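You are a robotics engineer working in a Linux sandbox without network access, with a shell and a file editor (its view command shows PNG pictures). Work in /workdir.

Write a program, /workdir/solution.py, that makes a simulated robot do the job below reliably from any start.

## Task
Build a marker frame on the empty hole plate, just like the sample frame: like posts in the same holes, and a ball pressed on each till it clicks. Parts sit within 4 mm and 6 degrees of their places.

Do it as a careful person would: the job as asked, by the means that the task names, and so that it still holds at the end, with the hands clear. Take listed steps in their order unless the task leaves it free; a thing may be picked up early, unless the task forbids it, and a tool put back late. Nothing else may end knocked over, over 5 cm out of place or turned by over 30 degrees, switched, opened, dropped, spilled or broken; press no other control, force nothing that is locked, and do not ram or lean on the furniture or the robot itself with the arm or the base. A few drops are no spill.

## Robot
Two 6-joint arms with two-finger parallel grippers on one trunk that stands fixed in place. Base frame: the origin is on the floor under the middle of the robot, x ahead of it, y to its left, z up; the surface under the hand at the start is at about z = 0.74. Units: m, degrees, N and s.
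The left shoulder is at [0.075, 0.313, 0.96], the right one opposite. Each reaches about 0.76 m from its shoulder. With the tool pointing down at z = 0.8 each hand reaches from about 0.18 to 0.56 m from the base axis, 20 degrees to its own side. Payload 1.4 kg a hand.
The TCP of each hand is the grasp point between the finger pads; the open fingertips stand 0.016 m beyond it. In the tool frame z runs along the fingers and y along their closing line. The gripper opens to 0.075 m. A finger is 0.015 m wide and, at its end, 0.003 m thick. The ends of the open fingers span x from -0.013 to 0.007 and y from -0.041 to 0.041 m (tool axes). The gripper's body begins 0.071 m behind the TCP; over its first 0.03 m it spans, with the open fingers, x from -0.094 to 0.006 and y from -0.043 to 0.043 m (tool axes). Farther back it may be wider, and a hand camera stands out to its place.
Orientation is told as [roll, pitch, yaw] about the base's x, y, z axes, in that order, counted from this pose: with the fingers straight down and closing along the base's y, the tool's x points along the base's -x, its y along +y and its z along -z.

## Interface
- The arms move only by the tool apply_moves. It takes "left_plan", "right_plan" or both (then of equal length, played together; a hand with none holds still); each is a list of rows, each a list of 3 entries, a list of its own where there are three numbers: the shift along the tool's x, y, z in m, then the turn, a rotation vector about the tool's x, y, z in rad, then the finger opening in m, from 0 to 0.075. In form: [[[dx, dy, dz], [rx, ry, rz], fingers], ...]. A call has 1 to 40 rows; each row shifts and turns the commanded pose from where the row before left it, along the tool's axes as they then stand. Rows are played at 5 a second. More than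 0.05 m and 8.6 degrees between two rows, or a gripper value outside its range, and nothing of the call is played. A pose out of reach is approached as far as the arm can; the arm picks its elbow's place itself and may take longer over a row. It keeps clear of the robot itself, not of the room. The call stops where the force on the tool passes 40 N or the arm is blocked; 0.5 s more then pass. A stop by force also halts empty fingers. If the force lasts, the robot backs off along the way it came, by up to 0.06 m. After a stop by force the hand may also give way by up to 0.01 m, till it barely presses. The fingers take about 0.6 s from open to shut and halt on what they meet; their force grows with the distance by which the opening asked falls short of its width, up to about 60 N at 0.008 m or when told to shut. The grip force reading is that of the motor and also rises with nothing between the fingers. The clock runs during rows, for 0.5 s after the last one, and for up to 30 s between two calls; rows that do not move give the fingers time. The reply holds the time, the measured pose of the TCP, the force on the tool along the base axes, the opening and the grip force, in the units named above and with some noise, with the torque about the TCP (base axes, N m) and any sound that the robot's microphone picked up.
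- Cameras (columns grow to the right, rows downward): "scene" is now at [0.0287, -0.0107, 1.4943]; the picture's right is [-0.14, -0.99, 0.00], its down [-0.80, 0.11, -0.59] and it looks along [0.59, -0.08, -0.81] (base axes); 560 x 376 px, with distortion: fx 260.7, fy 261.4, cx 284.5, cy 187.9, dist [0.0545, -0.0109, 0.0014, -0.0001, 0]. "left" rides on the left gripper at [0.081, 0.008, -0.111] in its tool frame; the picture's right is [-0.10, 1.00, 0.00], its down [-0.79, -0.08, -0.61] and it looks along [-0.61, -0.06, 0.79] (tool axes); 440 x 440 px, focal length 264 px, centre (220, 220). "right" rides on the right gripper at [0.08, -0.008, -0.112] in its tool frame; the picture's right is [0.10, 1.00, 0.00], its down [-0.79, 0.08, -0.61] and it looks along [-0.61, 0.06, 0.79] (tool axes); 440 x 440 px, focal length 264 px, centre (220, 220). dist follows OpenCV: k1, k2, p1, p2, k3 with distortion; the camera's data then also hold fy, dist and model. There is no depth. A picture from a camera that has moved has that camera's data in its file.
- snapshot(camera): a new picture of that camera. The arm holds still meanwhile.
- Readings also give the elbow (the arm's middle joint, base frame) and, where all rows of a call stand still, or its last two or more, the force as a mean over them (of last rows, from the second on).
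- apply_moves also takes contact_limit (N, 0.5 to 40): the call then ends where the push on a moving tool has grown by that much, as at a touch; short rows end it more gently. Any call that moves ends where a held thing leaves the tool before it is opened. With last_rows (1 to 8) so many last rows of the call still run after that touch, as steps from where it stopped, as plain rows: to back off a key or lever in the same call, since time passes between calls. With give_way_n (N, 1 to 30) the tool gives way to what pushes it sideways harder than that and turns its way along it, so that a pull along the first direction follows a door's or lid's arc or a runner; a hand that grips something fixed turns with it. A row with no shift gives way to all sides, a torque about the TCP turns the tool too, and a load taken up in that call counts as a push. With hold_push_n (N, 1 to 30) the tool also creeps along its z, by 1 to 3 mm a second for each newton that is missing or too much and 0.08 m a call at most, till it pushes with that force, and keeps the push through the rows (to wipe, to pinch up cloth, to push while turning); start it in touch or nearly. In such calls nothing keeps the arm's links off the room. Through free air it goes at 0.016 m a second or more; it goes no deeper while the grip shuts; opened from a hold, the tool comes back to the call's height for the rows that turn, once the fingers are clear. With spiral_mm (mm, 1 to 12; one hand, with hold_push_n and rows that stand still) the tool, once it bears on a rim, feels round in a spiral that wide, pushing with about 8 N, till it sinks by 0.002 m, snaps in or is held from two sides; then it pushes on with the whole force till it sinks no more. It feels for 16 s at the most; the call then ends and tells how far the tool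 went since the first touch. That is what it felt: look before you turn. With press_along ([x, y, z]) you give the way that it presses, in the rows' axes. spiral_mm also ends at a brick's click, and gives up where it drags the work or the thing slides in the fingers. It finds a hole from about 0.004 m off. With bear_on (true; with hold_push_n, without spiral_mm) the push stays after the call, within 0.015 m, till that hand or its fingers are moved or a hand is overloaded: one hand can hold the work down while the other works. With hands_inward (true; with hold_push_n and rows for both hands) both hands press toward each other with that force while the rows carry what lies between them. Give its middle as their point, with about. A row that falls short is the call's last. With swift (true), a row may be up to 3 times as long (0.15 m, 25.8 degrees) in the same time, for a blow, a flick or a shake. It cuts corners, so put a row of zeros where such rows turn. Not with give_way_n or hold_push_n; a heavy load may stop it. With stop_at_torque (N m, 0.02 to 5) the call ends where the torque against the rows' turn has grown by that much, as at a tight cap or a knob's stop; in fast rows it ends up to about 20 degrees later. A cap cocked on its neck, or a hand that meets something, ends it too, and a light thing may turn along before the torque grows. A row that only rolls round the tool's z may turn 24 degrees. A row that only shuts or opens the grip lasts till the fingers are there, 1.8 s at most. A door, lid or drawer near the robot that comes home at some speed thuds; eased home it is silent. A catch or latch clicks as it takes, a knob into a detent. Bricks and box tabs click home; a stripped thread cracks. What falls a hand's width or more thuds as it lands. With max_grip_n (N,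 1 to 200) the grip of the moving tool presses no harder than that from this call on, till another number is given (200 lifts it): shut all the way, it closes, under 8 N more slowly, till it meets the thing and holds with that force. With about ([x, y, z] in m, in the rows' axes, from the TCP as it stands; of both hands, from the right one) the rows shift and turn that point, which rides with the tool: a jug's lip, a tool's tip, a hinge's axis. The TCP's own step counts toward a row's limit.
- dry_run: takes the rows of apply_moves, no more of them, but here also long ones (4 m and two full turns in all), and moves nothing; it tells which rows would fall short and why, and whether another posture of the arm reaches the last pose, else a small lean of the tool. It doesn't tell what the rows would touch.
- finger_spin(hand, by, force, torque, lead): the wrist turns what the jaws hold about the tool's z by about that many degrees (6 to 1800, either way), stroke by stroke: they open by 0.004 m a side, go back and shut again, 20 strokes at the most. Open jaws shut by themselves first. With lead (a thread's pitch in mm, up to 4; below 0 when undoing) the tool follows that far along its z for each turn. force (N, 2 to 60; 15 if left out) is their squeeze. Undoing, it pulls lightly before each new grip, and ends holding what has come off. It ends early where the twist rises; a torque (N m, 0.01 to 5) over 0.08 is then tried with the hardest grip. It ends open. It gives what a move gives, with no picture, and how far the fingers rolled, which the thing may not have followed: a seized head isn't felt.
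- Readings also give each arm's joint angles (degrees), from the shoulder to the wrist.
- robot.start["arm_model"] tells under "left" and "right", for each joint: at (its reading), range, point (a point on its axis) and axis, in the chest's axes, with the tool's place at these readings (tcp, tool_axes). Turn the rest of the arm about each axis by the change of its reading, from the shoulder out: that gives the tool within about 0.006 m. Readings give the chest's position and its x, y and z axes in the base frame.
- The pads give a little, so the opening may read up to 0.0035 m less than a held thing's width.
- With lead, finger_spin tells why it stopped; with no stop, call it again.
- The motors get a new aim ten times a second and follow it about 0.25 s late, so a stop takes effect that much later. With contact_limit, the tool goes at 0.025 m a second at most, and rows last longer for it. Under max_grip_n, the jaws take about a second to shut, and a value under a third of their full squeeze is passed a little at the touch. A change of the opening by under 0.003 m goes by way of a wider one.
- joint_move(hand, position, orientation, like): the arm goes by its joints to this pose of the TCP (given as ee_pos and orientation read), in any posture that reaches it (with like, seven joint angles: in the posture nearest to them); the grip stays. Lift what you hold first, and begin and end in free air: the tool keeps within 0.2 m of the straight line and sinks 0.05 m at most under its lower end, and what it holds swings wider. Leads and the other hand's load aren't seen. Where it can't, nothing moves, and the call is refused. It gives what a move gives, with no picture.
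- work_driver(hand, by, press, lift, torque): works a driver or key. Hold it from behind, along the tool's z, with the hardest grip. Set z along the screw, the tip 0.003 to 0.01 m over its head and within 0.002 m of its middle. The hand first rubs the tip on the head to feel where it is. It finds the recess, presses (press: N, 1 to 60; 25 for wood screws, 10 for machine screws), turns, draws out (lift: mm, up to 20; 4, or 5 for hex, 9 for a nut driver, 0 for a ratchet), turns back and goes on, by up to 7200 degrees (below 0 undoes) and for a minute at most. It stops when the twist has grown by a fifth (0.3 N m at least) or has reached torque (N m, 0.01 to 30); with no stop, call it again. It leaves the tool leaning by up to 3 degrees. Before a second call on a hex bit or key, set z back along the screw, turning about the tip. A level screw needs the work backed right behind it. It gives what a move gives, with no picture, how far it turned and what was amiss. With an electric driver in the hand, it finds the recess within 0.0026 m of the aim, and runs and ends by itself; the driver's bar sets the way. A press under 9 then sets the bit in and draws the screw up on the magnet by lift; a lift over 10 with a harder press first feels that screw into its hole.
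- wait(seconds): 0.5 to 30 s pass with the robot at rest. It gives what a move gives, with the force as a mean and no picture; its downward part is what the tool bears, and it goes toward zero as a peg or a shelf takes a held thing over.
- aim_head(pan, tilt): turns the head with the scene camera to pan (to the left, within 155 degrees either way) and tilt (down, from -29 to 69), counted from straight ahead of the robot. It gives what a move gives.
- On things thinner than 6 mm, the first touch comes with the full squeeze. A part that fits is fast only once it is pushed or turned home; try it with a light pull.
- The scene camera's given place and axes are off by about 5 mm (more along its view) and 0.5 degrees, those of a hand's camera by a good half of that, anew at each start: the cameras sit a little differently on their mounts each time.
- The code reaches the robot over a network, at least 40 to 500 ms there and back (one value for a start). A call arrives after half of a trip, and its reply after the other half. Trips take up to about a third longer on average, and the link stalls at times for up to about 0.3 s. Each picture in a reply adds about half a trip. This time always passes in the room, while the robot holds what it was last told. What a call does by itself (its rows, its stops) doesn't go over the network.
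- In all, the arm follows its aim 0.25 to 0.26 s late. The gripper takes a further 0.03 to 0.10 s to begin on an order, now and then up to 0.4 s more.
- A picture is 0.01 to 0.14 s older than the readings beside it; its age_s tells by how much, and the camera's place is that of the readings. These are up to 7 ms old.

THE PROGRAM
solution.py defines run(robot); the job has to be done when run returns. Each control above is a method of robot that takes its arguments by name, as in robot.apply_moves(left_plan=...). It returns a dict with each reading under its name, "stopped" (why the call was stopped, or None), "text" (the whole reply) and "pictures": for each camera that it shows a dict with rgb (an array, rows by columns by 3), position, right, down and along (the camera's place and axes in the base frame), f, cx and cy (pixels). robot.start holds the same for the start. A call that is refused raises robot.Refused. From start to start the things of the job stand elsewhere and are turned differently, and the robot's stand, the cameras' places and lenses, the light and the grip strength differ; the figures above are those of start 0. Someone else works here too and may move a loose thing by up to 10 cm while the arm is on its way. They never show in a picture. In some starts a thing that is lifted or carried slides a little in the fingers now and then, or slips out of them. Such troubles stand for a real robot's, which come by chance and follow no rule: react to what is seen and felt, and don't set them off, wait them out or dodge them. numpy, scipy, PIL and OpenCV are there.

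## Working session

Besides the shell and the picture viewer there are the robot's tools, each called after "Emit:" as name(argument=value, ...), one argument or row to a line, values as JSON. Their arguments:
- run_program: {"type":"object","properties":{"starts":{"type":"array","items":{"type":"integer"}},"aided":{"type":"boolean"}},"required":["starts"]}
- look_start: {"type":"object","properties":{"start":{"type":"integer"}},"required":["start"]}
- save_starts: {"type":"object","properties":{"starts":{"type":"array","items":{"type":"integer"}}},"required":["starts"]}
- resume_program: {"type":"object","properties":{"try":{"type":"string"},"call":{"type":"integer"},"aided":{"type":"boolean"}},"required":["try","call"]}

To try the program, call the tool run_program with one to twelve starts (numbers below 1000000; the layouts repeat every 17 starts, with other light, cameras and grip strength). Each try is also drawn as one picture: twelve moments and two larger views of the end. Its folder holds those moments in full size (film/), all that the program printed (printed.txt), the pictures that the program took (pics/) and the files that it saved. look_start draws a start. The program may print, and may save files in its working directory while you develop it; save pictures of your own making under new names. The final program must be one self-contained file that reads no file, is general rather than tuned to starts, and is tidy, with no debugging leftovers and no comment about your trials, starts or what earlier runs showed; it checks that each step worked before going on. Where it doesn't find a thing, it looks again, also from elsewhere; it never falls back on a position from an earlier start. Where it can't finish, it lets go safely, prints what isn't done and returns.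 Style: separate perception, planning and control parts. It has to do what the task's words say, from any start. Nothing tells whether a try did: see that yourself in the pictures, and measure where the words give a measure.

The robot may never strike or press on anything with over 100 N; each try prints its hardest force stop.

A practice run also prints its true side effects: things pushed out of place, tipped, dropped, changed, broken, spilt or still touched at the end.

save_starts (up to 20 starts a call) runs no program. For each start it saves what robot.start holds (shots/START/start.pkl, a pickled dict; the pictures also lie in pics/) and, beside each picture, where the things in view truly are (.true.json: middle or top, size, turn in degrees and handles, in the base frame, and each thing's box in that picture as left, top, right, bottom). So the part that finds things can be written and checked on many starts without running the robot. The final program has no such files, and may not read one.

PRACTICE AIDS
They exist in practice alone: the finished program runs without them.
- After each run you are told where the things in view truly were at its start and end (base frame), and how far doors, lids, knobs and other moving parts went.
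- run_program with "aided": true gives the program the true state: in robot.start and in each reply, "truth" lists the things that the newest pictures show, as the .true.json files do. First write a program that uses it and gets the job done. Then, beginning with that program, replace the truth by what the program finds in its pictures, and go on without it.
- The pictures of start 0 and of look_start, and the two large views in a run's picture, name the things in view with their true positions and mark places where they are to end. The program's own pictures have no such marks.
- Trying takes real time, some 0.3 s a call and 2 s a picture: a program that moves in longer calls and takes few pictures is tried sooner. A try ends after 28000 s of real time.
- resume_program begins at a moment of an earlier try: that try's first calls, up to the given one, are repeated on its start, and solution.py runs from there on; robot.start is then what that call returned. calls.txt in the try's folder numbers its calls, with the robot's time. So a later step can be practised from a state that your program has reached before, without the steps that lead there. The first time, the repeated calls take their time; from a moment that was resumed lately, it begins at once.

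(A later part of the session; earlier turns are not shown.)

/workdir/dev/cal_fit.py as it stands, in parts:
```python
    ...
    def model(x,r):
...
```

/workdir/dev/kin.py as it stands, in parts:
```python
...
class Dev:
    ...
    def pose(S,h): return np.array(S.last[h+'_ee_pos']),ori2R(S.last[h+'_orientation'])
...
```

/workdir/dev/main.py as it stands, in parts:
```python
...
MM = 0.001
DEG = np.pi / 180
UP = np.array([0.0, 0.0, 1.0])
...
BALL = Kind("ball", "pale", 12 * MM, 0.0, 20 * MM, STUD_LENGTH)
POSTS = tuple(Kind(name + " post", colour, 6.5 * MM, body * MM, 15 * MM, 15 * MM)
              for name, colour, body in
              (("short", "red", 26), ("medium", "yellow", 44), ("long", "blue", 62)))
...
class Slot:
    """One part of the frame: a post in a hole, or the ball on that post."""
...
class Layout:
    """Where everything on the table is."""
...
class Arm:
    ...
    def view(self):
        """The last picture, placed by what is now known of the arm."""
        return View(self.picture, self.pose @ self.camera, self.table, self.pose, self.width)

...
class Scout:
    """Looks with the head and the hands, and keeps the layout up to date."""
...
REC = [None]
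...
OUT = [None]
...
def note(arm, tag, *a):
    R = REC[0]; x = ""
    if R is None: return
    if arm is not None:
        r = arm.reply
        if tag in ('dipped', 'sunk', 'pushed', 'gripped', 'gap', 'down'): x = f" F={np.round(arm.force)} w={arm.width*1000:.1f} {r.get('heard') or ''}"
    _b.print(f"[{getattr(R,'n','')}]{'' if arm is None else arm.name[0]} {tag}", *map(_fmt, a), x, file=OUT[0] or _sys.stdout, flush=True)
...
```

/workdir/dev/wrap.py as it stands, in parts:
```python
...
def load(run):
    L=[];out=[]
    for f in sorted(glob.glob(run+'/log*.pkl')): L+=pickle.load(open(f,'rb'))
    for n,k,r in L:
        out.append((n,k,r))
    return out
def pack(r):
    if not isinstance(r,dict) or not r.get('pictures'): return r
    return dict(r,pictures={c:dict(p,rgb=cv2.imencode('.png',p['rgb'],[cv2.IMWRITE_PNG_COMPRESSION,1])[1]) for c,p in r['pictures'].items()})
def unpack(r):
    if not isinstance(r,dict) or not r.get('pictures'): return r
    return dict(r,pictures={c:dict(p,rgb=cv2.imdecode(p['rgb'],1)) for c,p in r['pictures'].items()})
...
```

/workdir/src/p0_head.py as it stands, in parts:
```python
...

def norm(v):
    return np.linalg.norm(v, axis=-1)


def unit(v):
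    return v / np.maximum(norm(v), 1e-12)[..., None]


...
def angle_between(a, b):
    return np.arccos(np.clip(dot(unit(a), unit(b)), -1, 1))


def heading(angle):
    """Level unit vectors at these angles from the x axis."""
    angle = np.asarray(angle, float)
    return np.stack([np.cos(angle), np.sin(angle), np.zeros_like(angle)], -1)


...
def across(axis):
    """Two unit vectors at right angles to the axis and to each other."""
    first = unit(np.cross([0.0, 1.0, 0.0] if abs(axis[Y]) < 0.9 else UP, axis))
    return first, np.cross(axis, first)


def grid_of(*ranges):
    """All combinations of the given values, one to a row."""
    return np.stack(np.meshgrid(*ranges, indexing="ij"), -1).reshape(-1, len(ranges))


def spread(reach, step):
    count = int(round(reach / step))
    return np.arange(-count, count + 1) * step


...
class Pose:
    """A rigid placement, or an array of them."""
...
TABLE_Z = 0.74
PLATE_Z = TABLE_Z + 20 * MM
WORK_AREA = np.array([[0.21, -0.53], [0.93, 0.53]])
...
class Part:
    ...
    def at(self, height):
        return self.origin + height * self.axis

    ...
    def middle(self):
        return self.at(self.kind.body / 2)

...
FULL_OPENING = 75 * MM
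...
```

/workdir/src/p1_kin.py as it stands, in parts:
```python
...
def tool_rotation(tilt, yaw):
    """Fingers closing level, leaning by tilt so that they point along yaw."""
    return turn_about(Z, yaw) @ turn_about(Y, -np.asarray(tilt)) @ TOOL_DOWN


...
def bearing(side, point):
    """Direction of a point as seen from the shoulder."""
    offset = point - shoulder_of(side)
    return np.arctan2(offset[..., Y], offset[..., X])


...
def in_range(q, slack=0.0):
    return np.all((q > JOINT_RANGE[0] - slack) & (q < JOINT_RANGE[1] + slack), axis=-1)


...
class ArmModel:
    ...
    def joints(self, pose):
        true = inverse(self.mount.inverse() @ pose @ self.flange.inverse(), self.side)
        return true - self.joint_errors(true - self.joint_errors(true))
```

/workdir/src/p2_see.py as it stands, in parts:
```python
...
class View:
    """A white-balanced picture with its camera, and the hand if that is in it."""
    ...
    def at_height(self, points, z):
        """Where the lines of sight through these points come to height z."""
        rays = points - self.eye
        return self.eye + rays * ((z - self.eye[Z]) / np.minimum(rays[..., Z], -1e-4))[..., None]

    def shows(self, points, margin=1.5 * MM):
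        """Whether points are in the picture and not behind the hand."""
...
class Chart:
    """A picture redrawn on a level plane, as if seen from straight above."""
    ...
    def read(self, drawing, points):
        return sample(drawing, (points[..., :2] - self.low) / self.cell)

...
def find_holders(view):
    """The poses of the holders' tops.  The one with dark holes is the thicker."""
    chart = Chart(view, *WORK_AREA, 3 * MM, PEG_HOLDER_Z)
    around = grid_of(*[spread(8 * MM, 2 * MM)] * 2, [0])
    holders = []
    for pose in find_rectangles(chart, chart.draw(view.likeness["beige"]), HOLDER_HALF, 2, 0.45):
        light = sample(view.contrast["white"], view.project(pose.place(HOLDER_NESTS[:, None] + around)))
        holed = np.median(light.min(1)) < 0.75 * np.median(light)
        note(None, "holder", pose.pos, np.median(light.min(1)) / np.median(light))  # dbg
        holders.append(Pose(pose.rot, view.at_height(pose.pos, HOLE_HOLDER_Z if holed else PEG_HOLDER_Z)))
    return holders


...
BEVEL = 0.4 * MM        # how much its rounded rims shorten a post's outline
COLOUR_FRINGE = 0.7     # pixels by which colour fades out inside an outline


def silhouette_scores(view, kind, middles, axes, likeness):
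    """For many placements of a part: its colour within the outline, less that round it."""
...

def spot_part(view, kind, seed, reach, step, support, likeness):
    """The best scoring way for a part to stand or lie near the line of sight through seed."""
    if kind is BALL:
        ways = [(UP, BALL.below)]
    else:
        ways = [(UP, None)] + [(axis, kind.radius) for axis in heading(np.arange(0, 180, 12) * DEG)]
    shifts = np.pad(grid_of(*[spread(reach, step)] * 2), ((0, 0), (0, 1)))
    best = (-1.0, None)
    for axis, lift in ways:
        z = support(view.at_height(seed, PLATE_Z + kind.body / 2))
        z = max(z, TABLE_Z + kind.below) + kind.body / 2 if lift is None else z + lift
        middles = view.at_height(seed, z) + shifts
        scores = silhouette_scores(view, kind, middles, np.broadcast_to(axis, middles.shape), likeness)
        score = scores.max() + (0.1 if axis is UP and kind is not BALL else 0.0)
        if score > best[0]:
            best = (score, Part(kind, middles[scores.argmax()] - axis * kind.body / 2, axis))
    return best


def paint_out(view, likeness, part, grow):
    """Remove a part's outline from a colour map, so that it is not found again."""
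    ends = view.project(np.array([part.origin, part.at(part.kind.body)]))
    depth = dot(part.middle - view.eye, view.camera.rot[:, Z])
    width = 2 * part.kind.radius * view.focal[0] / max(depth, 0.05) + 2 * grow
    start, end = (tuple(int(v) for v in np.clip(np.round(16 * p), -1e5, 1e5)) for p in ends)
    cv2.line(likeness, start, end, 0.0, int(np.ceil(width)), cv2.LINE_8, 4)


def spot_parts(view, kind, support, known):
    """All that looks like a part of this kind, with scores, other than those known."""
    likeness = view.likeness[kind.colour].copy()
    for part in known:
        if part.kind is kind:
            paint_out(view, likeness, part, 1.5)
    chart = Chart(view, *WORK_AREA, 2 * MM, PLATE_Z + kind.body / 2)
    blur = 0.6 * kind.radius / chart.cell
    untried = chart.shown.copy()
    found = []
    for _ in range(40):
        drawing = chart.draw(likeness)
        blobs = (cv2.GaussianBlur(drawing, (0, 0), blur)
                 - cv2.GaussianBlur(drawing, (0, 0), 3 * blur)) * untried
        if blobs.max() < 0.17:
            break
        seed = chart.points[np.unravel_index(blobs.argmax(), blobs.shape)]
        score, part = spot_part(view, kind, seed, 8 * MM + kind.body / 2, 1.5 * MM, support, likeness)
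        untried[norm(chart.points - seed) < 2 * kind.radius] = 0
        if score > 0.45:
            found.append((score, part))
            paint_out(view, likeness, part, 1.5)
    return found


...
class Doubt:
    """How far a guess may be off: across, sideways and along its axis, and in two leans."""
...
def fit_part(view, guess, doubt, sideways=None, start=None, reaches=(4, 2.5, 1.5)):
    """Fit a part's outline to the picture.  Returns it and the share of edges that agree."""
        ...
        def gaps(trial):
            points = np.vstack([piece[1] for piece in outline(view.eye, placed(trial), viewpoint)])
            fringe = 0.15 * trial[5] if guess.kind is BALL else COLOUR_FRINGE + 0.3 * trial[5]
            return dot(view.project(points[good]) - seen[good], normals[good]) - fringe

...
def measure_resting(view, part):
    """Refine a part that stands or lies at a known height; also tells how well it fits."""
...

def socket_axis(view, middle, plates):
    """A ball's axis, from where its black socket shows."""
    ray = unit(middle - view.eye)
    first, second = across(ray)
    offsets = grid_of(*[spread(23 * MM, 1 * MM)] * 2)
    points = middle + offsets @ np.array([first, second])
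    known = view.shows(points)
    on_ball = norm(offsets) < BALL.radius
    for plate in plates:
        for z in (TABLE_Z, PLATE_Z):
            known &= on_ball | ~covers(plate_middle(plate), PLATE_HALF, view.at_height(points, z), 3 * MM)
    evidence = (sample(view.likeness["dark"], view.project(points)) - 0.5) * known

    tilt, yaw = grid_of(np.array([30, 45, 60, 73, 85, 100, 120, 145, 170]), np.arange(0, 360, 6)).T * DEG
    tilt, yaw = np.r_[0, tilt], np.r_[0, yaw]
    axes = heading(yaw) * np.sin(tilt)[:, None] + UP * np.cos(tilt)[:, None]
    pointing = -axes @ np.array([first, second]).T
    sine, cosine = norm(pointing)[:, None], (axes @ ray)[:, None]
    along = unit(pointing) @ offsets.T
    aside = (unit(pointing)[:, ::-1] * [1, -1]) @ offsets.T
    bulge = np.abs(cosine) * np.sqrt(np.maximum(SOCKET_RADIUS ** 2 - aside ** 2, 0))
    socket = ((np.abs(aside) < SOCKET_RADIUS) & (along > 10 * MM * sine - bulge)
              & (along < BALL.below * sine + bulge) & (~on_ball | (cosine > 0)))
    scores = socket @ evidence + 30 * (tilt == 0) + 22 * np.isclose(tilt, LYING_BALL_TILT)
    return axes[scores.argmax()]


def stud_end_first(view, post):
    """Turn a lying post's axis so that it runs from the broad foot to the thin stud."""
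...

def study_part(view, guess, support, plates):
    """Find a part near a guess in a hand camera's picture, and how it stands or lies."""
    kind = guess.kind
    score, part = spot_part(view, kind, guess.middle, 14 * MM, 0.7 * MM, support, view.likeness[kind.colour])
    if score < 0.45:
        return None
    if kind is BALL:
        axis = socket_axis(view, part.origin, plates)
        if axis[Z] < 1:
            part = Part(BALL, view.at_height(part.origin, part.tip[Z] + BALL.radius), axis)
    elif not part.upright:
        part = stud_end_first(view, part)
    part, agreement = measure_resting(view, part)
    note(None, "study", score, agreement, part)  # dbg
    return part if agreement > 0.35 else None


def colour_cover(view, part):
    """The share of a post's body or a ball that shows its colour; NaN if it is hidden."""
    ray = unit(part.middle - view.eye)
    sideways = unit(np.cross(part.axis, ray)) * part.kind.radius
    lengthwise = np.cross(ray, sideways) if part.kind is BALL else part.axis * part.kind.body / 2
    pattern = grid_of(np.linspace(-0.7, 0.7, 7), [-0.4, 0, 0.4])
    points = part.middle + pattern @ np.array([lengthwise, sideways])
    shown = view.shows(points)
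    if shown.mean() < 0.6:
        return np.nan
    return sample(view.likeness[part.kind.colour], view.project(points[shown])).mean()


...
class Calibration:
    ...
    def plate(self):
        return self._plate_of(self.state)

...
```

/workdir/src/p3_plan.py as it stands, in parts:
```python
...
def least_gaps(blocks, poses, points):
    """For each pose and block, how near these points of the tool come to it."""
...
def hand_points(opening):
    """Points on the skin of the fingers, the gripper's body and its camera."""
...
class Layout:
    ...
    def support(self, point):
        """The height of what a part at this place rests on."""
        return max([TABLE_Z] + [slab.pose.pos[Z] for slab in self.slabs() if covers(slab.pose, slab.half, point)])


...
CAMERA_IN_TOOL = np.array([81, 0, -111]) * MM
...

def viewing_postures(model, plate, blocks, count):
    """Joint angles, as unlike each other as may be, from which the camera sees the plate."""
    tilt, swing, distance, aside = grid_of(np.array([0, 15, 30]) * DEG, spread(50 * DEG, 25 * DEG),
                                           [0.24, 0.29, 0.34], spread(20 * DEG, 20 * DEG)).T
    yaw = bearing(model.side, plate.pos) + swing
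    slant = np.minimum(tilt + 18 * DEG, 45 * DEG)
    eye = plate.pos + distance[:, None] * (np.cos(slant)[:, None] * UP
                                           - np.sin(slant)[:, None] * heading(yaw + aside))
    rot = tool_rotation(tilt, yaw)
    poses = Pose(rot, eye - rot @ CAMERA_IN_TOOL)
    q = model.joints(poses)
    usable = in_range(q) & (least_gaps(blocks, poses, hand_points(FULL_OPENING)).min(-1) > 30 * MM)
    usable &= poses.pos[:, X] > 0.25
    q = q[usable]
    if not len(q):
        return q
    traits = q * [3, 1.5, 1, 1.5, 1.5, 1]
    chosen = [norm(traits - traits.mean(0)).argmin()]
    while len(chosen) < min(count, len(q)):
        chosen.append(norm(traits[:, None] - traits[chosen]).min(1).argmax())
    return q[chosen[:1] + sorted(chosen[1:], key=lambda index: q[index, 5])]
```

```bash
cd /workdir; for r in 018_start2 018_start14; do grep -E "MOVE.* b@|dipped|pushed|gap|truth" runs/$r/notes.txt | awk '/MOVE.* b@/{on=1} on{print}' | sed -e "s/('hole p', [^)]*), //" -e 's/ w=.\{4\}//' | cut -c1-140 | head -42; done
```

```text
[231] MOVE -1 b@[ 580. -282.  760.] ball at D3 20.00 1.07 True None 
[245]       truth [('medium', [0.31, -0.044, 0.779], 0), ('marker', [0.312, -0.041, 0.835], 1)] thought [0.3148, -0.0406, 0.8382] 
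[246]r dipped [ 0.3   1.15 -5.8 ]  F=[-1. -0.  4.] 
[247]r gap [-0.15 -0.11  2.89]  F=[-1. -0.  4.] 
[248]r pushed 9 [-1.16 -1.1  -1.51]  F=[-0.  0. 12.] snap
[250]r gap [ 0.19  0.26 -0.75]  F=[ 0.  0. -0.] 
[250]       truth [('medium', [0.31, -0.044, 0.779], 0), ('marker', [0.31, -0.043, 0.82], 2)] thought [0.314, -0.0426, 0.8232] 
[255] MOVE -1 b@[308.5   6.4 780. ] ball at D1 5.00 0.49 True None 
[264] MOVE -1 b@[ 626. -142.  760.] ball at A1 30.00 2.13 True None 
[276]       truth [('short ', [0.471, 0.036, 0.77], 0), ('marker', [0.473, 0.037, 0.815], 0)] thought [0.4753, 0.0377, 0.8204] 
[277]r dipped [-0.3   0.48 -3.05]  F=[-0. -0.  1.] 
[278]r gap [0.05 0.27 6.14]  F=[-0. -0.  1.] 
[279]r pushed 9 [-2.83 -1.9  -1.12]  F=[ 1. -0. 12.] snap
[281]r gap [-0.01 -0.03  0.76]  F=[-1. -0.  2.] 
[281]       truth [('short ', [0.471, 0.036, 0.77], 1), ('marker', [0.472, 0.036, 0.802], 1)] thought [0.4748, 0.0367, 0.8065] 
[286] MOVE -1 b@[ 450. -218.  760.] ball at D1 10.00 0.42 True None 
[295] MOVE 1 b@[496. 128. 760.] ball at C3 10.00 0.43 True None 
[307]       truth [('long p', [0.359, -0.05, 0.788], 0), ('marker', [0.359, -0.051, 0.851], 0)] thought [0.3635, -0.0501, 0.8561] 
[308]l dipped [ 0.33 -2.17 -4.9 ]  F=[-0.  0.  4.] 
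[309]l gap [ 0.45 -0.72  3.73]  F=[-0.  0.  4.] 
[310]l pushed 9 [-2.34  1.55 -2.95]  F=[ 1.  0. 11.] snap
[312]l gap [ 0.41 -0.3  -0.15]  F=[-0.  0.  1.] 
[312]       truth [('long p', [0.359, -0.05, 0.788], 0), ('marker', [0.359, -0.051, 0.838], 2)] thought [0.3626, -0.0494, 0.8418] 
[317] MOVE -1 b@[ 515.5 -323.5  760. ] ball at A3 10.00 0.43 True None 
[335]       truth [('long p', [0.458, -0.063, 0.788], 0), ('marker', [0.459, -0.062, 0.857], 0)] thought [0.4629, -0.0602, 0.8611] 
[336]r dipped [-1.23 -0.79 -4.52]  F=[-1.  1.  3.] 
[337]r gap [-1.24 -1.03  3.49]  F=[-1.  1.  3.] 
[338]r pushed 9 [-3.81 -1.85 -1.82]  F=[ 1. -0.  9.] snap
[340]r gap [-0.2  -0.3  -0.33]  F=[-1.  0.  1.] 
[340]       truth [('long p', [0.458, -0.063, 0.788], 1), ('marker', [0.457, -0.064, 0.838], 1)] thought [0.4611, -0.0626, 0.8416] 
[345] MOVE 1 b@[636.  26. 760.] ball at B2 42.00 3.52 True None 
[368]       truth [('medium', [0.415, -0.007, 0.779], 0), ('marker', [0.416, -0.008, 0.838], 0)] thought [0.4195, -0.0071, 0.841] 
[369]l dipped [ 0.37  0.4  -5.37]  F=[0. 1. 1.] 
[370]l gap [ 1.34 -0.95  5.72]  F=[0. 1. 1.] 
[371]l pushed 9 [-3.21  1.31  0.15]  F=[ 1. -0.  9.] 
[372]l pushed 14 [-5.48  1.79 -5.52]  F=[ 2. -1. 15.] snap
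[374]l gap [ 1.1  -0.64 -0.31]  F=[-2.  0.  0.] 
[374]       truth [('medium', [0.415, -0.007, 0.779], 0), ('marker', [0.415, -0.007, 0.82], 1)] thought [0.4181, -0.0072, 0.8235] 
[379] MOVE -1 b@[ 446. -124.  760.] ball at D1 0.00 1.70 True None 
[403]       truth [('short ', [0.323, 0.055, 0.77], 0), ('marker', [0.325, 0.057, 0.818], 0)] thought [0.328, 0.0579, 0.8221] 
[404]r dipped [-0.9  -1.82 -4.77]  F=[-2. -1.  2.] 
[405]r gap [-0.86 -0.4   4.3 ]  F=[-2. -1.  2.] 
[289] MOVE -1 b@[ 416. -380.  760.] ball at D3 25.00 1.46 True None 
[316]       truth [('medium', [0.609, -0.166, 0.779], 0), ('marker', [0.611, -0.166, 0.838], 0)] thought [0.6053, -0.1698, 0.8411] 
[317]r dipped [ 1.4   0.09 -5.09]  F=[1. 1. 3.] 
[318]r gap [-0.62  0.19  4.44]  F=[1. 1. 3.] 
[319]r pushed 9 [-0.97  0.07 -5.89]  F=[ 2.  1. 14.] snap
[321]r gap [1.19 0.23 0.26]  F=[2. 0. 4.] 
[321]       truth [('medium', [0.61, -0.166, 0.779], 1), ('marker', [0.61, -0.166, 0.82], 1)] thought [0.6053, -0.1699, 0.8238] 
[326] MOVE -1 b@[ 522.5 -244.5  760. ] ball at D1 5.00 0.62 True None 
[343]       truth [('short ', [0.509, -0.169, 0.77], 0), ('marker', [0.511, -0.168, 0.816], 1)] thought [0.5041, -0.1708, 0.8191] 
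[344]r dipped [-2.32 -0.27 -5.05]  F=[-3.  1. -0.] 
[345]r gap [-1.34 -0.3   4.33]  F=[-3.  1. -0.] 
[346]r pushed 9 [-3.55 -0.47 -0.9 ]  F=[ 1.  1. 10.] 
[347]r pushed 14 [-2.77 -0.12 -6.36]  F=[ 2. -0. 16.] snap
[349]r gap [-0.06 -0.04 -1.01]  F=[1. 0. 2.] 
[349]       truth [('short ', [0.509, -0.169, 0.77], 0), ('marker', [0.509, -0.169, 0.802], 1)] thought [0.5026, -0.1709, 0.805] 
[354] MOVE -1 b@[ 576. -422.  760.] ball at A1 15.00 0.57 True None 
[372]       truth [('short ', [0.506, -0.019, 0.77], 0), ('marker', [0.507, -0.018, 0.818], 0)] thought [0.5023, -0.0209, 0.8208] 
[373]r dipped [-0.04  0.25 -2.87]  F=[-2. -3. -1.] 
[374]r gap [-2.48 -0.3   6.92]  F=[-2. -3. -1.] 
[375]r pushed 9 [-2.94 -0.28 -2.06]  F=[ 1.  1. 10.] 
[376]r pushed 14 [-3.6   0.08 -7.9 ]  F=[-1.  0. 16.] snap
[378]r gap [ 0.31  0.44 -1.8 ]  F=[-2. -2.  0.] 
[378]       truth [('short ', [0.505, -0.019, 0.77], 0), ('marker', [0.506, -0.019, 0.802], 1)] thought [0.5007, -0.0214, 0.8034] 
[383] MOVE -1 b@[ 412. -206.  760.] ball at B2 20.00 0.91 True None 
[395]       truth [('medium', [0.557, -0.067, 0.779], 0), ('marker', [0.561, -0.066, 0.841], 1)] thought [0.5545, -0.069, 0.8444] 
[396]r dipped [ 2.4   0.77 -0.79]  F=[-0. -0.  2.] 
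[397]r gap [ 0.8  -0.01  8.69]  F=[-0. -0.  2.] 
[398]r pushed 5 [ 1.33  0.43 -3.53]  F=[ 1.  1. 11.] 
[400]r gap [0.83 0.36 8.47]  F=[-1.  0.  3.] 
[400]       truth [('medium', [0.557, -0.067, 0.779], 1), ('marker', [0.56, -0.067, 0.829], 0)] thought [0.5542, -0.069, 0.8323] 
[409]       truth [('medium', [0.557, -0.067, 0.779], 0), ('marker', [0.56, -0.066, 0.835], 0)] thought [0.5533, -0.0685, 0.8389] 
[410]r dipped [ 0.1   0.37 -3.58]  F=[-3. -1.  0.] 
[411]r gap [-1.15 -0.33  6.31]  F=[-3. -1.  0.] 
[412]r pushed 9 [-4.5  -0.53 -3.79]  F=[ 2.  1. 10.] snap
[414]r gap [-0.79 -0.26  3.55]  F=[-3. -1. -1.] 
[414]       truth [('medium', [0.557, -0.067, 0.782], 1), ('marker', [0.558, -0.067, 0.823], 1)] thought [0.5512, -0.0701, 0.827] 
[419] MOVE -1 b@[398.  -79.5 760. ] ball at A3 36.00 2.64 True None 
[447] MOVE -1 b@[ 638.5 -286.   760. ] ball at C3 30.00 2.21 True None 
[465]       truth [('long p', [0.608, -0.116, 0.788], 0), ('marker', [0.61, -0.114, 0.857], 1)] thought [0.605, -0.1173, 0.8598] 
[466]r dipped [-0.22  0.73 -4.5 ]  F=[3. 1. 2.] 
[467]r gap [-0.71 -0.97  4.87]  F=[3. 1. 2.] 
[468]r pushed 9 [-5.18  0.33 -5.41]  F=[ 0.  0. 10.] snap
```

```bash
cd /workdir; cat > dev/harvest.py <<'E'
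"""Replay runs with the code that they used; keep the views of chosen perception calls in runs/X/views.pkl."""
import sys,glob,importlib.util,pickle,io,contextlib,numpy as np,cv2
sys.path.insert(0,'/workdir/dev');import wrap
cv2.setNumThreads(1)
def plain(x):
    n=type(x).__name__
    if n=='Pose':return ('Pose',x.rot,x.pos)
    if n=='Part':return ('Part',x.kind.name,x.origin,x.axis)
    if n=='Slot':return ('Slot',x.kind.name,x.hole,x.post.name)
    if n=='Layout':return ('Layout',*[plain(getattr(x,f)) for f in ('plate','sample','slots','filled','loose','holders','clutter')])
    if isinstance(x,(tuple,list,frozenset)):return [plain(y) for y in x]
    return x
def harvest(run):
    run=sorted(glob.glob(f'/workdir/runs/{run}'))[0]
    spec=importlib.util.spec_from_file_location('used',run+'/main_used.py');M=importlib.util.module_from_spec(spec);sys.modules['used']=M;spec.loader.exec_module(M)
    R=M.REC[0]=wrap.Rec(None,run);M.OUT[0]=open('/dev/null','w');out=[];S=[None]
    init=M.Scout.__init__
    def i2(s,*a):init(s,*a);S[0]=s
    M.Scout.__init__=i2
    vinit=M.View.__init__
    def v2(s,picture,camera,table,tool=None,opening=None):
        vinit(s,picture,camera,table,tool,opening);s.src=(wrap.pack({'pictures':{'p':picture}}),plain(camera),table,plain(tool),opening)
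    M.View.__init__=v2
    depth=[0]
    def hook(name):
        f=getattr(M,name)
        def g(view,*a,**k):
            depth[0]+=1
            try:r=f(view,*a,**k)
            finally:depth[0]-=1
            if not depth[0]:out.append(dict(n=R.n,name=name,view=view.src,args=[plain(x) for x in a if type(x).__name__ in('Part','Pose','int')],result=plain(r) if name!='track_plate' else None,truth=R.truth,layout=plain(S[0].layout),caller=sys._getframe(1).f_code.co_name))
            return r
        setattr(M,name,g)
    for n in ('study_part','measure_resting','fit_part','find_loose_parts','refit_held','find_post'):
        if hasattr(M,n):hook(n)
    with contextlib.redirect_stdout(io.StringIO()):
        try:M.run(R)
        except wrap.End as e:sys.stderr.write(f'{run} {e}\n')
    for i in range(0,len(out),100):pickle.dump(out[i:i+100],open(run+'/views%02d.pkl'%(i//100),'wb'))
    return len(out)
if __name__=='__main__':
    from multiprocessing import Pool
    with Pool(2,maxtasksperchild=1) as p:print(p.map(harvest,sys.argv[1:],1))
E
cat >> dev/rp.py <<'E'
import pickle
KIND={k.name:k for k in POSTS+(BALL,)}
def fancy(x):
    if isinstance(x,tuple) and x and isinstance(x[0],str):
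        if x[0]=='Pose':return Pose(*x[1:])
        if x[0]=='Part':return Part(KIND[x[1]],*x[2:])
        if x[0]=='Slot':return Slot(KIND[x[1]],x[2],KIND[x[3]])
        if x[0]=='Layout':
            a=[fancy(y) for y in x[1:]];return Layout(a[0],a[1],tuple(a[2]),frozenset(a[3]),*map(tuple,a[4:]))
    return [fancy(y) for y in x] if isinstance(x,list) else x
def views(pattern,keep=lambda e:True):
    for f in sorted(glob.glob(f'/workdir/runs/{pattern}/views*.pkl')):
        for e in pickle.load(open(f,'rb')):
            e=dict(e,run=f.split('/')[-2],args=fancy(e['args']),result=fancy(e['result']),layout=fancy(e['layout']))
            if keep(e):
                p,c,t,tool,o=e['view'];e['view']=View(wrap.unpack(p)['pictures']['p'],fancy(c),t,fancy(tool),o);yield e
def true_part(e,part):
    T=[t for t in e['truth'] or [] if t['name'].endswith(part.kind.name)]
    t=min(T,key=lambda t:norm(np.array(t['centre'][:2])-part.middle[:2]),default=None)
    return t if t and norm(np.array(t['centre'][:2])-part.middle[:2])<0.03 else None
print=__import__('builtins').print
E
time python dev/harvest.py 018_start2
cat > dev/t_size.py <<'E'
import sys;sys.path.insert(0,'/workdir/dev')
from rp import *
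for e in views(sys.argv[1],lambda e:e['name'] in('study_part','measure_resting') and e['args'][0].kind is BALL and e['result']):
    p=e['result'] if e['name']=='study_part' else e['result'][0];v=e['view'];t=true_part(e,p)
    f,a=fit_part(v,p,Doubt((15*MM,)*3,(0.1*DEG,)*2))
    print(e['run'],e['n'],e['name'][:5],t and (t['centre'][2],t['tilt']),'%.1f size z %.1f ag %.2f slant %.0f'%(p.origin[Z]/MM,f.origin[Z]/MM,a,angle_between(v.eye-p.origin,UP)/DEG))
E
python dev/t_size.py 018_start2
```

```text
[160]
018_start2 233 study (0.756, 0) 760.0 size z 762.5 ag 0.71 slant 35
018_start2 235 measu (0.756, 0) 760.0 size z 758.7 ag 0.65 slant 55
018_start2 237 measu (0.756, 0) 760.0 size z 759.4 ag 0.71 slant 55
018_start2 266 study (0.756, 0) 760.0 size z 762.2 ag 0.77 slant 42
018_start2 268 measu (0.756, 0) 760.0 size z 759.6 ag 0.73 slant 65
018_start2 297 study (0.756, 0) 760.0 size z 763.4 ag 0.84 slant 29
018_start2 299 measu (0.756, 0) 760.0 size z 763.0 ag 0.74 slant 44
018_start2 301 measu (0.756, 0) 760.0 size z 762.6 ag 0.74 slant 44
018_start2 319 study (0.756, 0) 760.0 size z 762.9 ag 0.87 slant 29
018_start2 321 measu (0.756, 0) 760.0 size z 762.9 ag 0.75 slant 44
018_start2 323 measu (0.756, 0) 760.0 size z 763.2 ag 0.77 slant 44
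018_start2 347 study (0.756, 0) 760.0 size z 758.8 ag 0.68 slant 51
018_start2 349 measu (0.756, 0) 760.0 size z 760.6 ag 0.80 slant 76
018_start2 351 measu (0.756, 0) 760.0 size z 760.7 ag 0.83 slant 75
018_start2 356 measu (0.756, 0) 760.0 size z 760.5 ag 0.87 slant 76
018_start2 381 study (0.756, 0) 760.0 size z 762.0 ag 0.93 slant 22
018_start2 383 measu (0.756, 0) 760.0 size z 759.7 ag 0.78 slant 33
018_start2 388 measu (0.756, 0) 760.0 size z 760.5 ag 0.75 slant 35
018_start2 392 measu (0.756, 0) 760.0 size z 763.0 ag 0.73 slant 33
018_start2 394 measu (0.756, 0) 760.0 size z 760.4 ag 0.78 slant 33
real	1m22.763s
user	1m22.344s
sys	0m1.041s
```

```bash
cd /workdir; cp -r src dev/src_v2; python - <<'E'
def sub(path, old, new, count=1):
    s=open(path).read()
    assert s.count(old)>=1, (path, old[:60])
    open(path,'w').write(s.replace(old,new) if count==0 else s.replace(old,new,count))
def between(path, a, b, new):
    s=open(path).read(); i=s.index(a); j=s.index(b,i)
    open(path,'w').write(s[:i]+new+s[j:])
open('dev/ed.py','w').write('''def sub(path, old, new):
    path='/workdir/src/'+path; s=open(path).read()
    assert s.count(old)==1, (path, s.count(old), old[:60])
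    open(path,'w').write(s.replace(old,new))
def between(path, a, b, new):
    path='/workdir/src/'+path; s=open(path).read(); i=s.index(a); j=s.index(b,i) if b else len(s)
    open(path,'w').write(s[:i]+new+s[j:])
''')
E
cat > /tmp/e1.py <<'E'
import sys;sys.path.insert(0,'/workdir/dev')
from ed import *
P='p2_see.py'
sub(P,"< 0.75 * np.median(light)","< 0.55 * np.median(light)")
sub(P,"""        note(None, "holder", pose.pos, np.median(light.min(1)) / np.median(light))  # dbg
""","")
between(P,"def spot_part(","def paint_out(",'''def spot_part(view, kind, seed, reach, step, support, likeness):
    """How a part best stands, and a post best lies, near the line of sight through seed.

    Returns (score, part) for each, the better first.
    """
    floor = support(view.at_height(seed, PLATE_Z + kind.body / 2))
    shifts = np.pad(grid_of(*[spread(reach, step)] * 2), ((0, 0), (0, 1)))

    def best(axis, z, bonus=0.0):
        middles = view.at_height(seed, z) + shifts
        scores = silhouette_scores(view, kind, middles, np.broadcast_to(axis, middles.shape), likeness)
        return scores.max() + bonus, Part(kind, middles[scores.argmax()] - axis * kind.body / 2, axis)

    if kind is BALL:
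        return [best(UP, floor + BALL.below)]
    standing = best(UP, max(floor, TABLE_Z + kind.below) + kind.body / 2, 0.1)
    lying = max((best(axis, floor + kind.radius) for axis in heading(np.arange(0, 180, 12) * DEG)), key=first)
    return sorted([standing, lying], key=first, reverse=True)


''')
between(P,"def spot_parts(","    chart = Chart(view, *WORK_AREA, 2 * MM, PLATE_Z + kind",'''def likeness_without(view, kind, known):
    likeness = view.likeness[kind.colour].copy()
    for part in known:
        if part.kind is kind:
            paint_out(view, likeness, part, 1.5)
    return likeness


def spot_parts(view, kind, support, known):
    """All that looks like a part of this kind, with scores, other than those known."""
    likeness = likeness_without(view, kind, known)
''')
sub(P,"1.5 * MM, support, likeness)\n","1.5 * MM, support, likeness)[0]\n")
sub(P,"fringe = 0.15 * trial[5] if guess.kind is BALL else COLOUR_FRINGE + 0.3 * trial[5]",
      "fringe = 0.15 * trial[5] - GLOW if guess.kind is BALL else COLOUR_FRINGE + 0.3 * trial[5]")
sub(P,"COLOUR_FRINGE = 0.7     # pixels by which colour fades out inside an outline\n",
      "COLOUR_FRINGE = 0.7     # pixels by which colour fades out inside an outline\nGLOW = 0.1              # pixels by which a pale ball looks larger than it is\n")
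sub(P,'''def socket_axis(view, middle, plates):
    """A ball's axis, from where its black socket shows."""
    ray = unit(middle - view.eye)
    first, second = across(ray)
    offsets = grid_of(*[spread(23 * MM, 1 * MM)] * 2)
    points = middle + offsets @ np.array([first, second])
''','''def socket_axis(view, middle, plates, upright_odds):
    """A ball's axis, from where its black socket shows and from the odds that it stands."""
    ray = unit(middle - view.eye)
    plane = np.array(across(ray))
    offsets = grid_of(*[spread(23 * MM, 1 * MM)] * 2)
    points = middle + offsets @ plane
''')
sub(P,"-axes @ np.array([first, second]).T","-axes @ plane.T")
sub(P,"socket @ evidence + 30 * (tilt == 0)","socket @ evidence + (30 + 6 * upright_odds) * (tilt == 0)")
between(P,"def study_part(","def colour_cover(",'''def settle_ball(view, ball, support, plates):
    """Tell from a ball's size and socket what it rests on, and how."""
    middle = fit_part(view, ball, Doubt((15 * MM,) * 3, (0.1 * DEG,) * 2))[0].origin
    floors = np.array([support(point) for point in middle + 12 * MM * heading(np.arange(8) * 45 * DEG)])
    standing, lying = (min(floors + lift - middle[Z], key=abs) for lift in (BALL.below, BALL.radius))
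    odds = min((lying / (3.5 * MM)) ** 2, 4) - min((standing / (3.5 * MM)) ** 2, 4)
    axis = socket_axis(view, middle, plates, odds)
    miss = standing if axis[Z] == 1 else lying
    note(None, "settle", middle[Z] / MM, odds, miss / MM)  # dbg
    return Part(BALL, view.at_height(middle, middle[Z] + miss * (abs(miss) < 5 * MM)), axis)


def study_part(view, guess, support, known, plates):
    """Find a part near a guess in a hand camera's picture, and how it stands or lies."""
    kind = guess.kind
    likeness = likeness_without(view, kind, known)
    floor = (lambda _: guess.origin[Z] - BALL.below) if kind is BALL else support
    seed = spot_part(view, kind, guess.middle, 22 * MM, 1.5 * MM, floor, likeness)[0][1].middle
    options = [(0.0, None)]
    for score, part in spot_part(view, kind, seed, 5 * MM, 0.6 * MM, floor, likeness):
        if score > 0.45:
            if kind is BALL:
                part = settle_ball(view, part, support, plates)
            elif not part.upright:
                part = stud_end_first(view, part)
            part, agreement = measure_resting(view, part)
            note(None, "study", score, agreement, part)  # dbg
            if agreement > 0.35:
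                options.append((score + 2 * agreement, part))
    return max(options, key=first)[1]


def refit_held(view, guess):
    """The held part as the picture shows it, also if it has slid; None if it is not there."""
    sideways = view.tool.rot[:, Y]
    part, agreement = fit_part(view, guess, Doubt((3 * MM, 1 * MM, 3 * MM), (1 * DEG, 0.5 * DEG)), sideways)
    if agreement < 0.5:
        slide = unit(np.cross(sideways, guess.origin - view.eye))
        starts = [replace(guess, origin=guess.origin + way * slide) for way in spread(9 * MM, 3 * MM)]
        part, agreement = max((fit_part(view, guess, Doubt((6 * MM, 1 * MM, 6 * MM), (4 * DEG, 0.5 * DEG)),
                                        sideways, start) for start in starts), key=lambda fit: fit[1])
        note(None, "WIDE REFIT", agreement, (part.origin - guess.origin) / MM, angle_between(part.axis, guess.axis) / DEG)  # dbg
    note(None, "refit", agreement)  # dbg
    return part if agreement > 0.3 else None


def find_post(view, guess, reach):
    """A post in its hole, which may lean a little; None if it does not show there."""
    post, agreement = fit_part(view, guess, Doubt((reach, reach, 0.05 * MM), (1.5 * DEG, 1.5 * DEG)))
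    note(None, "post", agreement, (post.at(post.kind.body) - guess.at(post.kind.body)) / MM)  # dbg
    return post if agreement > 0.25 else None


''')
sub('p0_head.py','''def norm(v):''','''def first(pair):
    return pair[0]


def norm(v):''')
sub('p0_head.py','''    first = unit(np.cross([0.0, 1.0, 0.0] if abs(axis[Y]) < 0.9 else UP, axis))
    return first, np.cross(axis, first)''','''    one = unit(np.cross([0.0, 1.0, 0.0] if abs(axis[Y]) < 0.9 else UP, axis))
    return one, np.cross(axis, one)''')

P='p3_plan.py'
between(P,"def viewing_postures(","    traits = q *",'''def viewing_postures(model, plate, blocks, count):
    """Joint angles, as unlike each other as may be, from which the camera sees the plate well."""
    tilt, swing, distance, aside = grid_of(np.array([0, 15, 30, 40]) * DEG, spread(50 * DEG, 25 * DEG),
                                           [0.24, 0.29, 0.34, 0.4, 0.46], spread(20 * DEG, 20 * DEG)).T
    yaw = bearing(model.side, plate.pos) + swing
    slant = np.minimum(tilt + 18 * DEG, np.maximum(45 * DEG, tilt + 15 * DEG))
    eye = plate.pos + distance[:, None] * (np.cos(slant)[:, None] * UP
                                           - np.sin(slant)[:, None] * heading(yaw + aside))
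    rot = tool_rotation(tilt, yaw)
    poses = Pose(rot, eye - rot @ CAMERA_IN_TOOL)
    q = model.joints(poses)
    usable = in_range(q) & (least_gaps(blocks, poses, hand_points(FULL_OPENING)).min(-1) > 30 * MM)
    usable &= poses.pos[:, X] > 0.25
    q, blur = q[usable], (distance / np.cos(slant))[usable]
    if not len(q):
        return q
    q = q[blur <= max(0.49, np.sort(blur)[:3 * count].max())]
''')
E
python /tmp/e1.py; grep -n "first" src/*.py | grep -v '"""' | cut -c1-140
```

```text
src/p0_head.py:29:def first(pair):
src/p0_head.py:171:    stroke: float    # how far it travels from first entering to being home
src/p2_see.py:346:    Returns (score, part) for each, the better first.
src/p2_see.py:359:    lying = max((best(axis, floor + kind.radius) for axis in heading(np.arange(0, 180, 12) * DEG)), key=first)
src/p2_see.py:360:    return sorted([standing, lying], key=first, reverse=True)
src/p2_see.py:583:def stud_end_first(view, post):
src/p2_see.py:623:                part = stud_end_first(view, part)
src/p2_see.py:628:    return max(options, key=first)[1]
src/p3_plan.py:59:    first, second = across(part.axis)
src/p3_plan.py:60:    ring = np.array([first, second, -first, -second]) * part.kind.radius
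src/p3_plan.py:224:    first, last = model.joints(start), model.joints(end)
src/p3_plan.py:225:    rows = max(norm(end.pos - start.pos) / ROW_STEP, np.abs(last - first).max() / ROW_TURN)
src/p3_plan.py:227:    return first + (1 - (1 - shares) ** 1.5) * (last - first)
src/p3_plan.py:234:        first, last = (pose.shifted(max(level - pose.pos[Z], 0) * UP) for pose in (start, end))
src/p3_plan.py:235:        crossing = sweep(model, first, last)
src/p3_plan.py:236:        path = [model.joints(straight(start, first))] if level > start.pos[Z] else []
src/p3_plan.py:241:        halfway = (crossing + np.vstack([model.joints(first), crossing[:-1]])) / 2
src/p3b_choice.py:60:    Parts are shared out among the slots first.  Then goes the part that is easy
src/p4_ctrl.py:89:        for first in range(0, len(rows), 40):
src/p4_ctrl.py:90:            self._read(self.robot.apply_moves(**{self.name + "_plan": rows[first:first + 40]}))
src/p4_ctrl.py:91:            self.aim = poses[:first + 40][-1]
src/p5_job.py:8:def same_place(first, second, shift, swing):
src/p5_job.py:9:    return (norm(first.pos - second.pos) < shift
src/p5_job.py:10:            and norm(turn_vector(first.rot @ second.rot.T)) < swing)
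```

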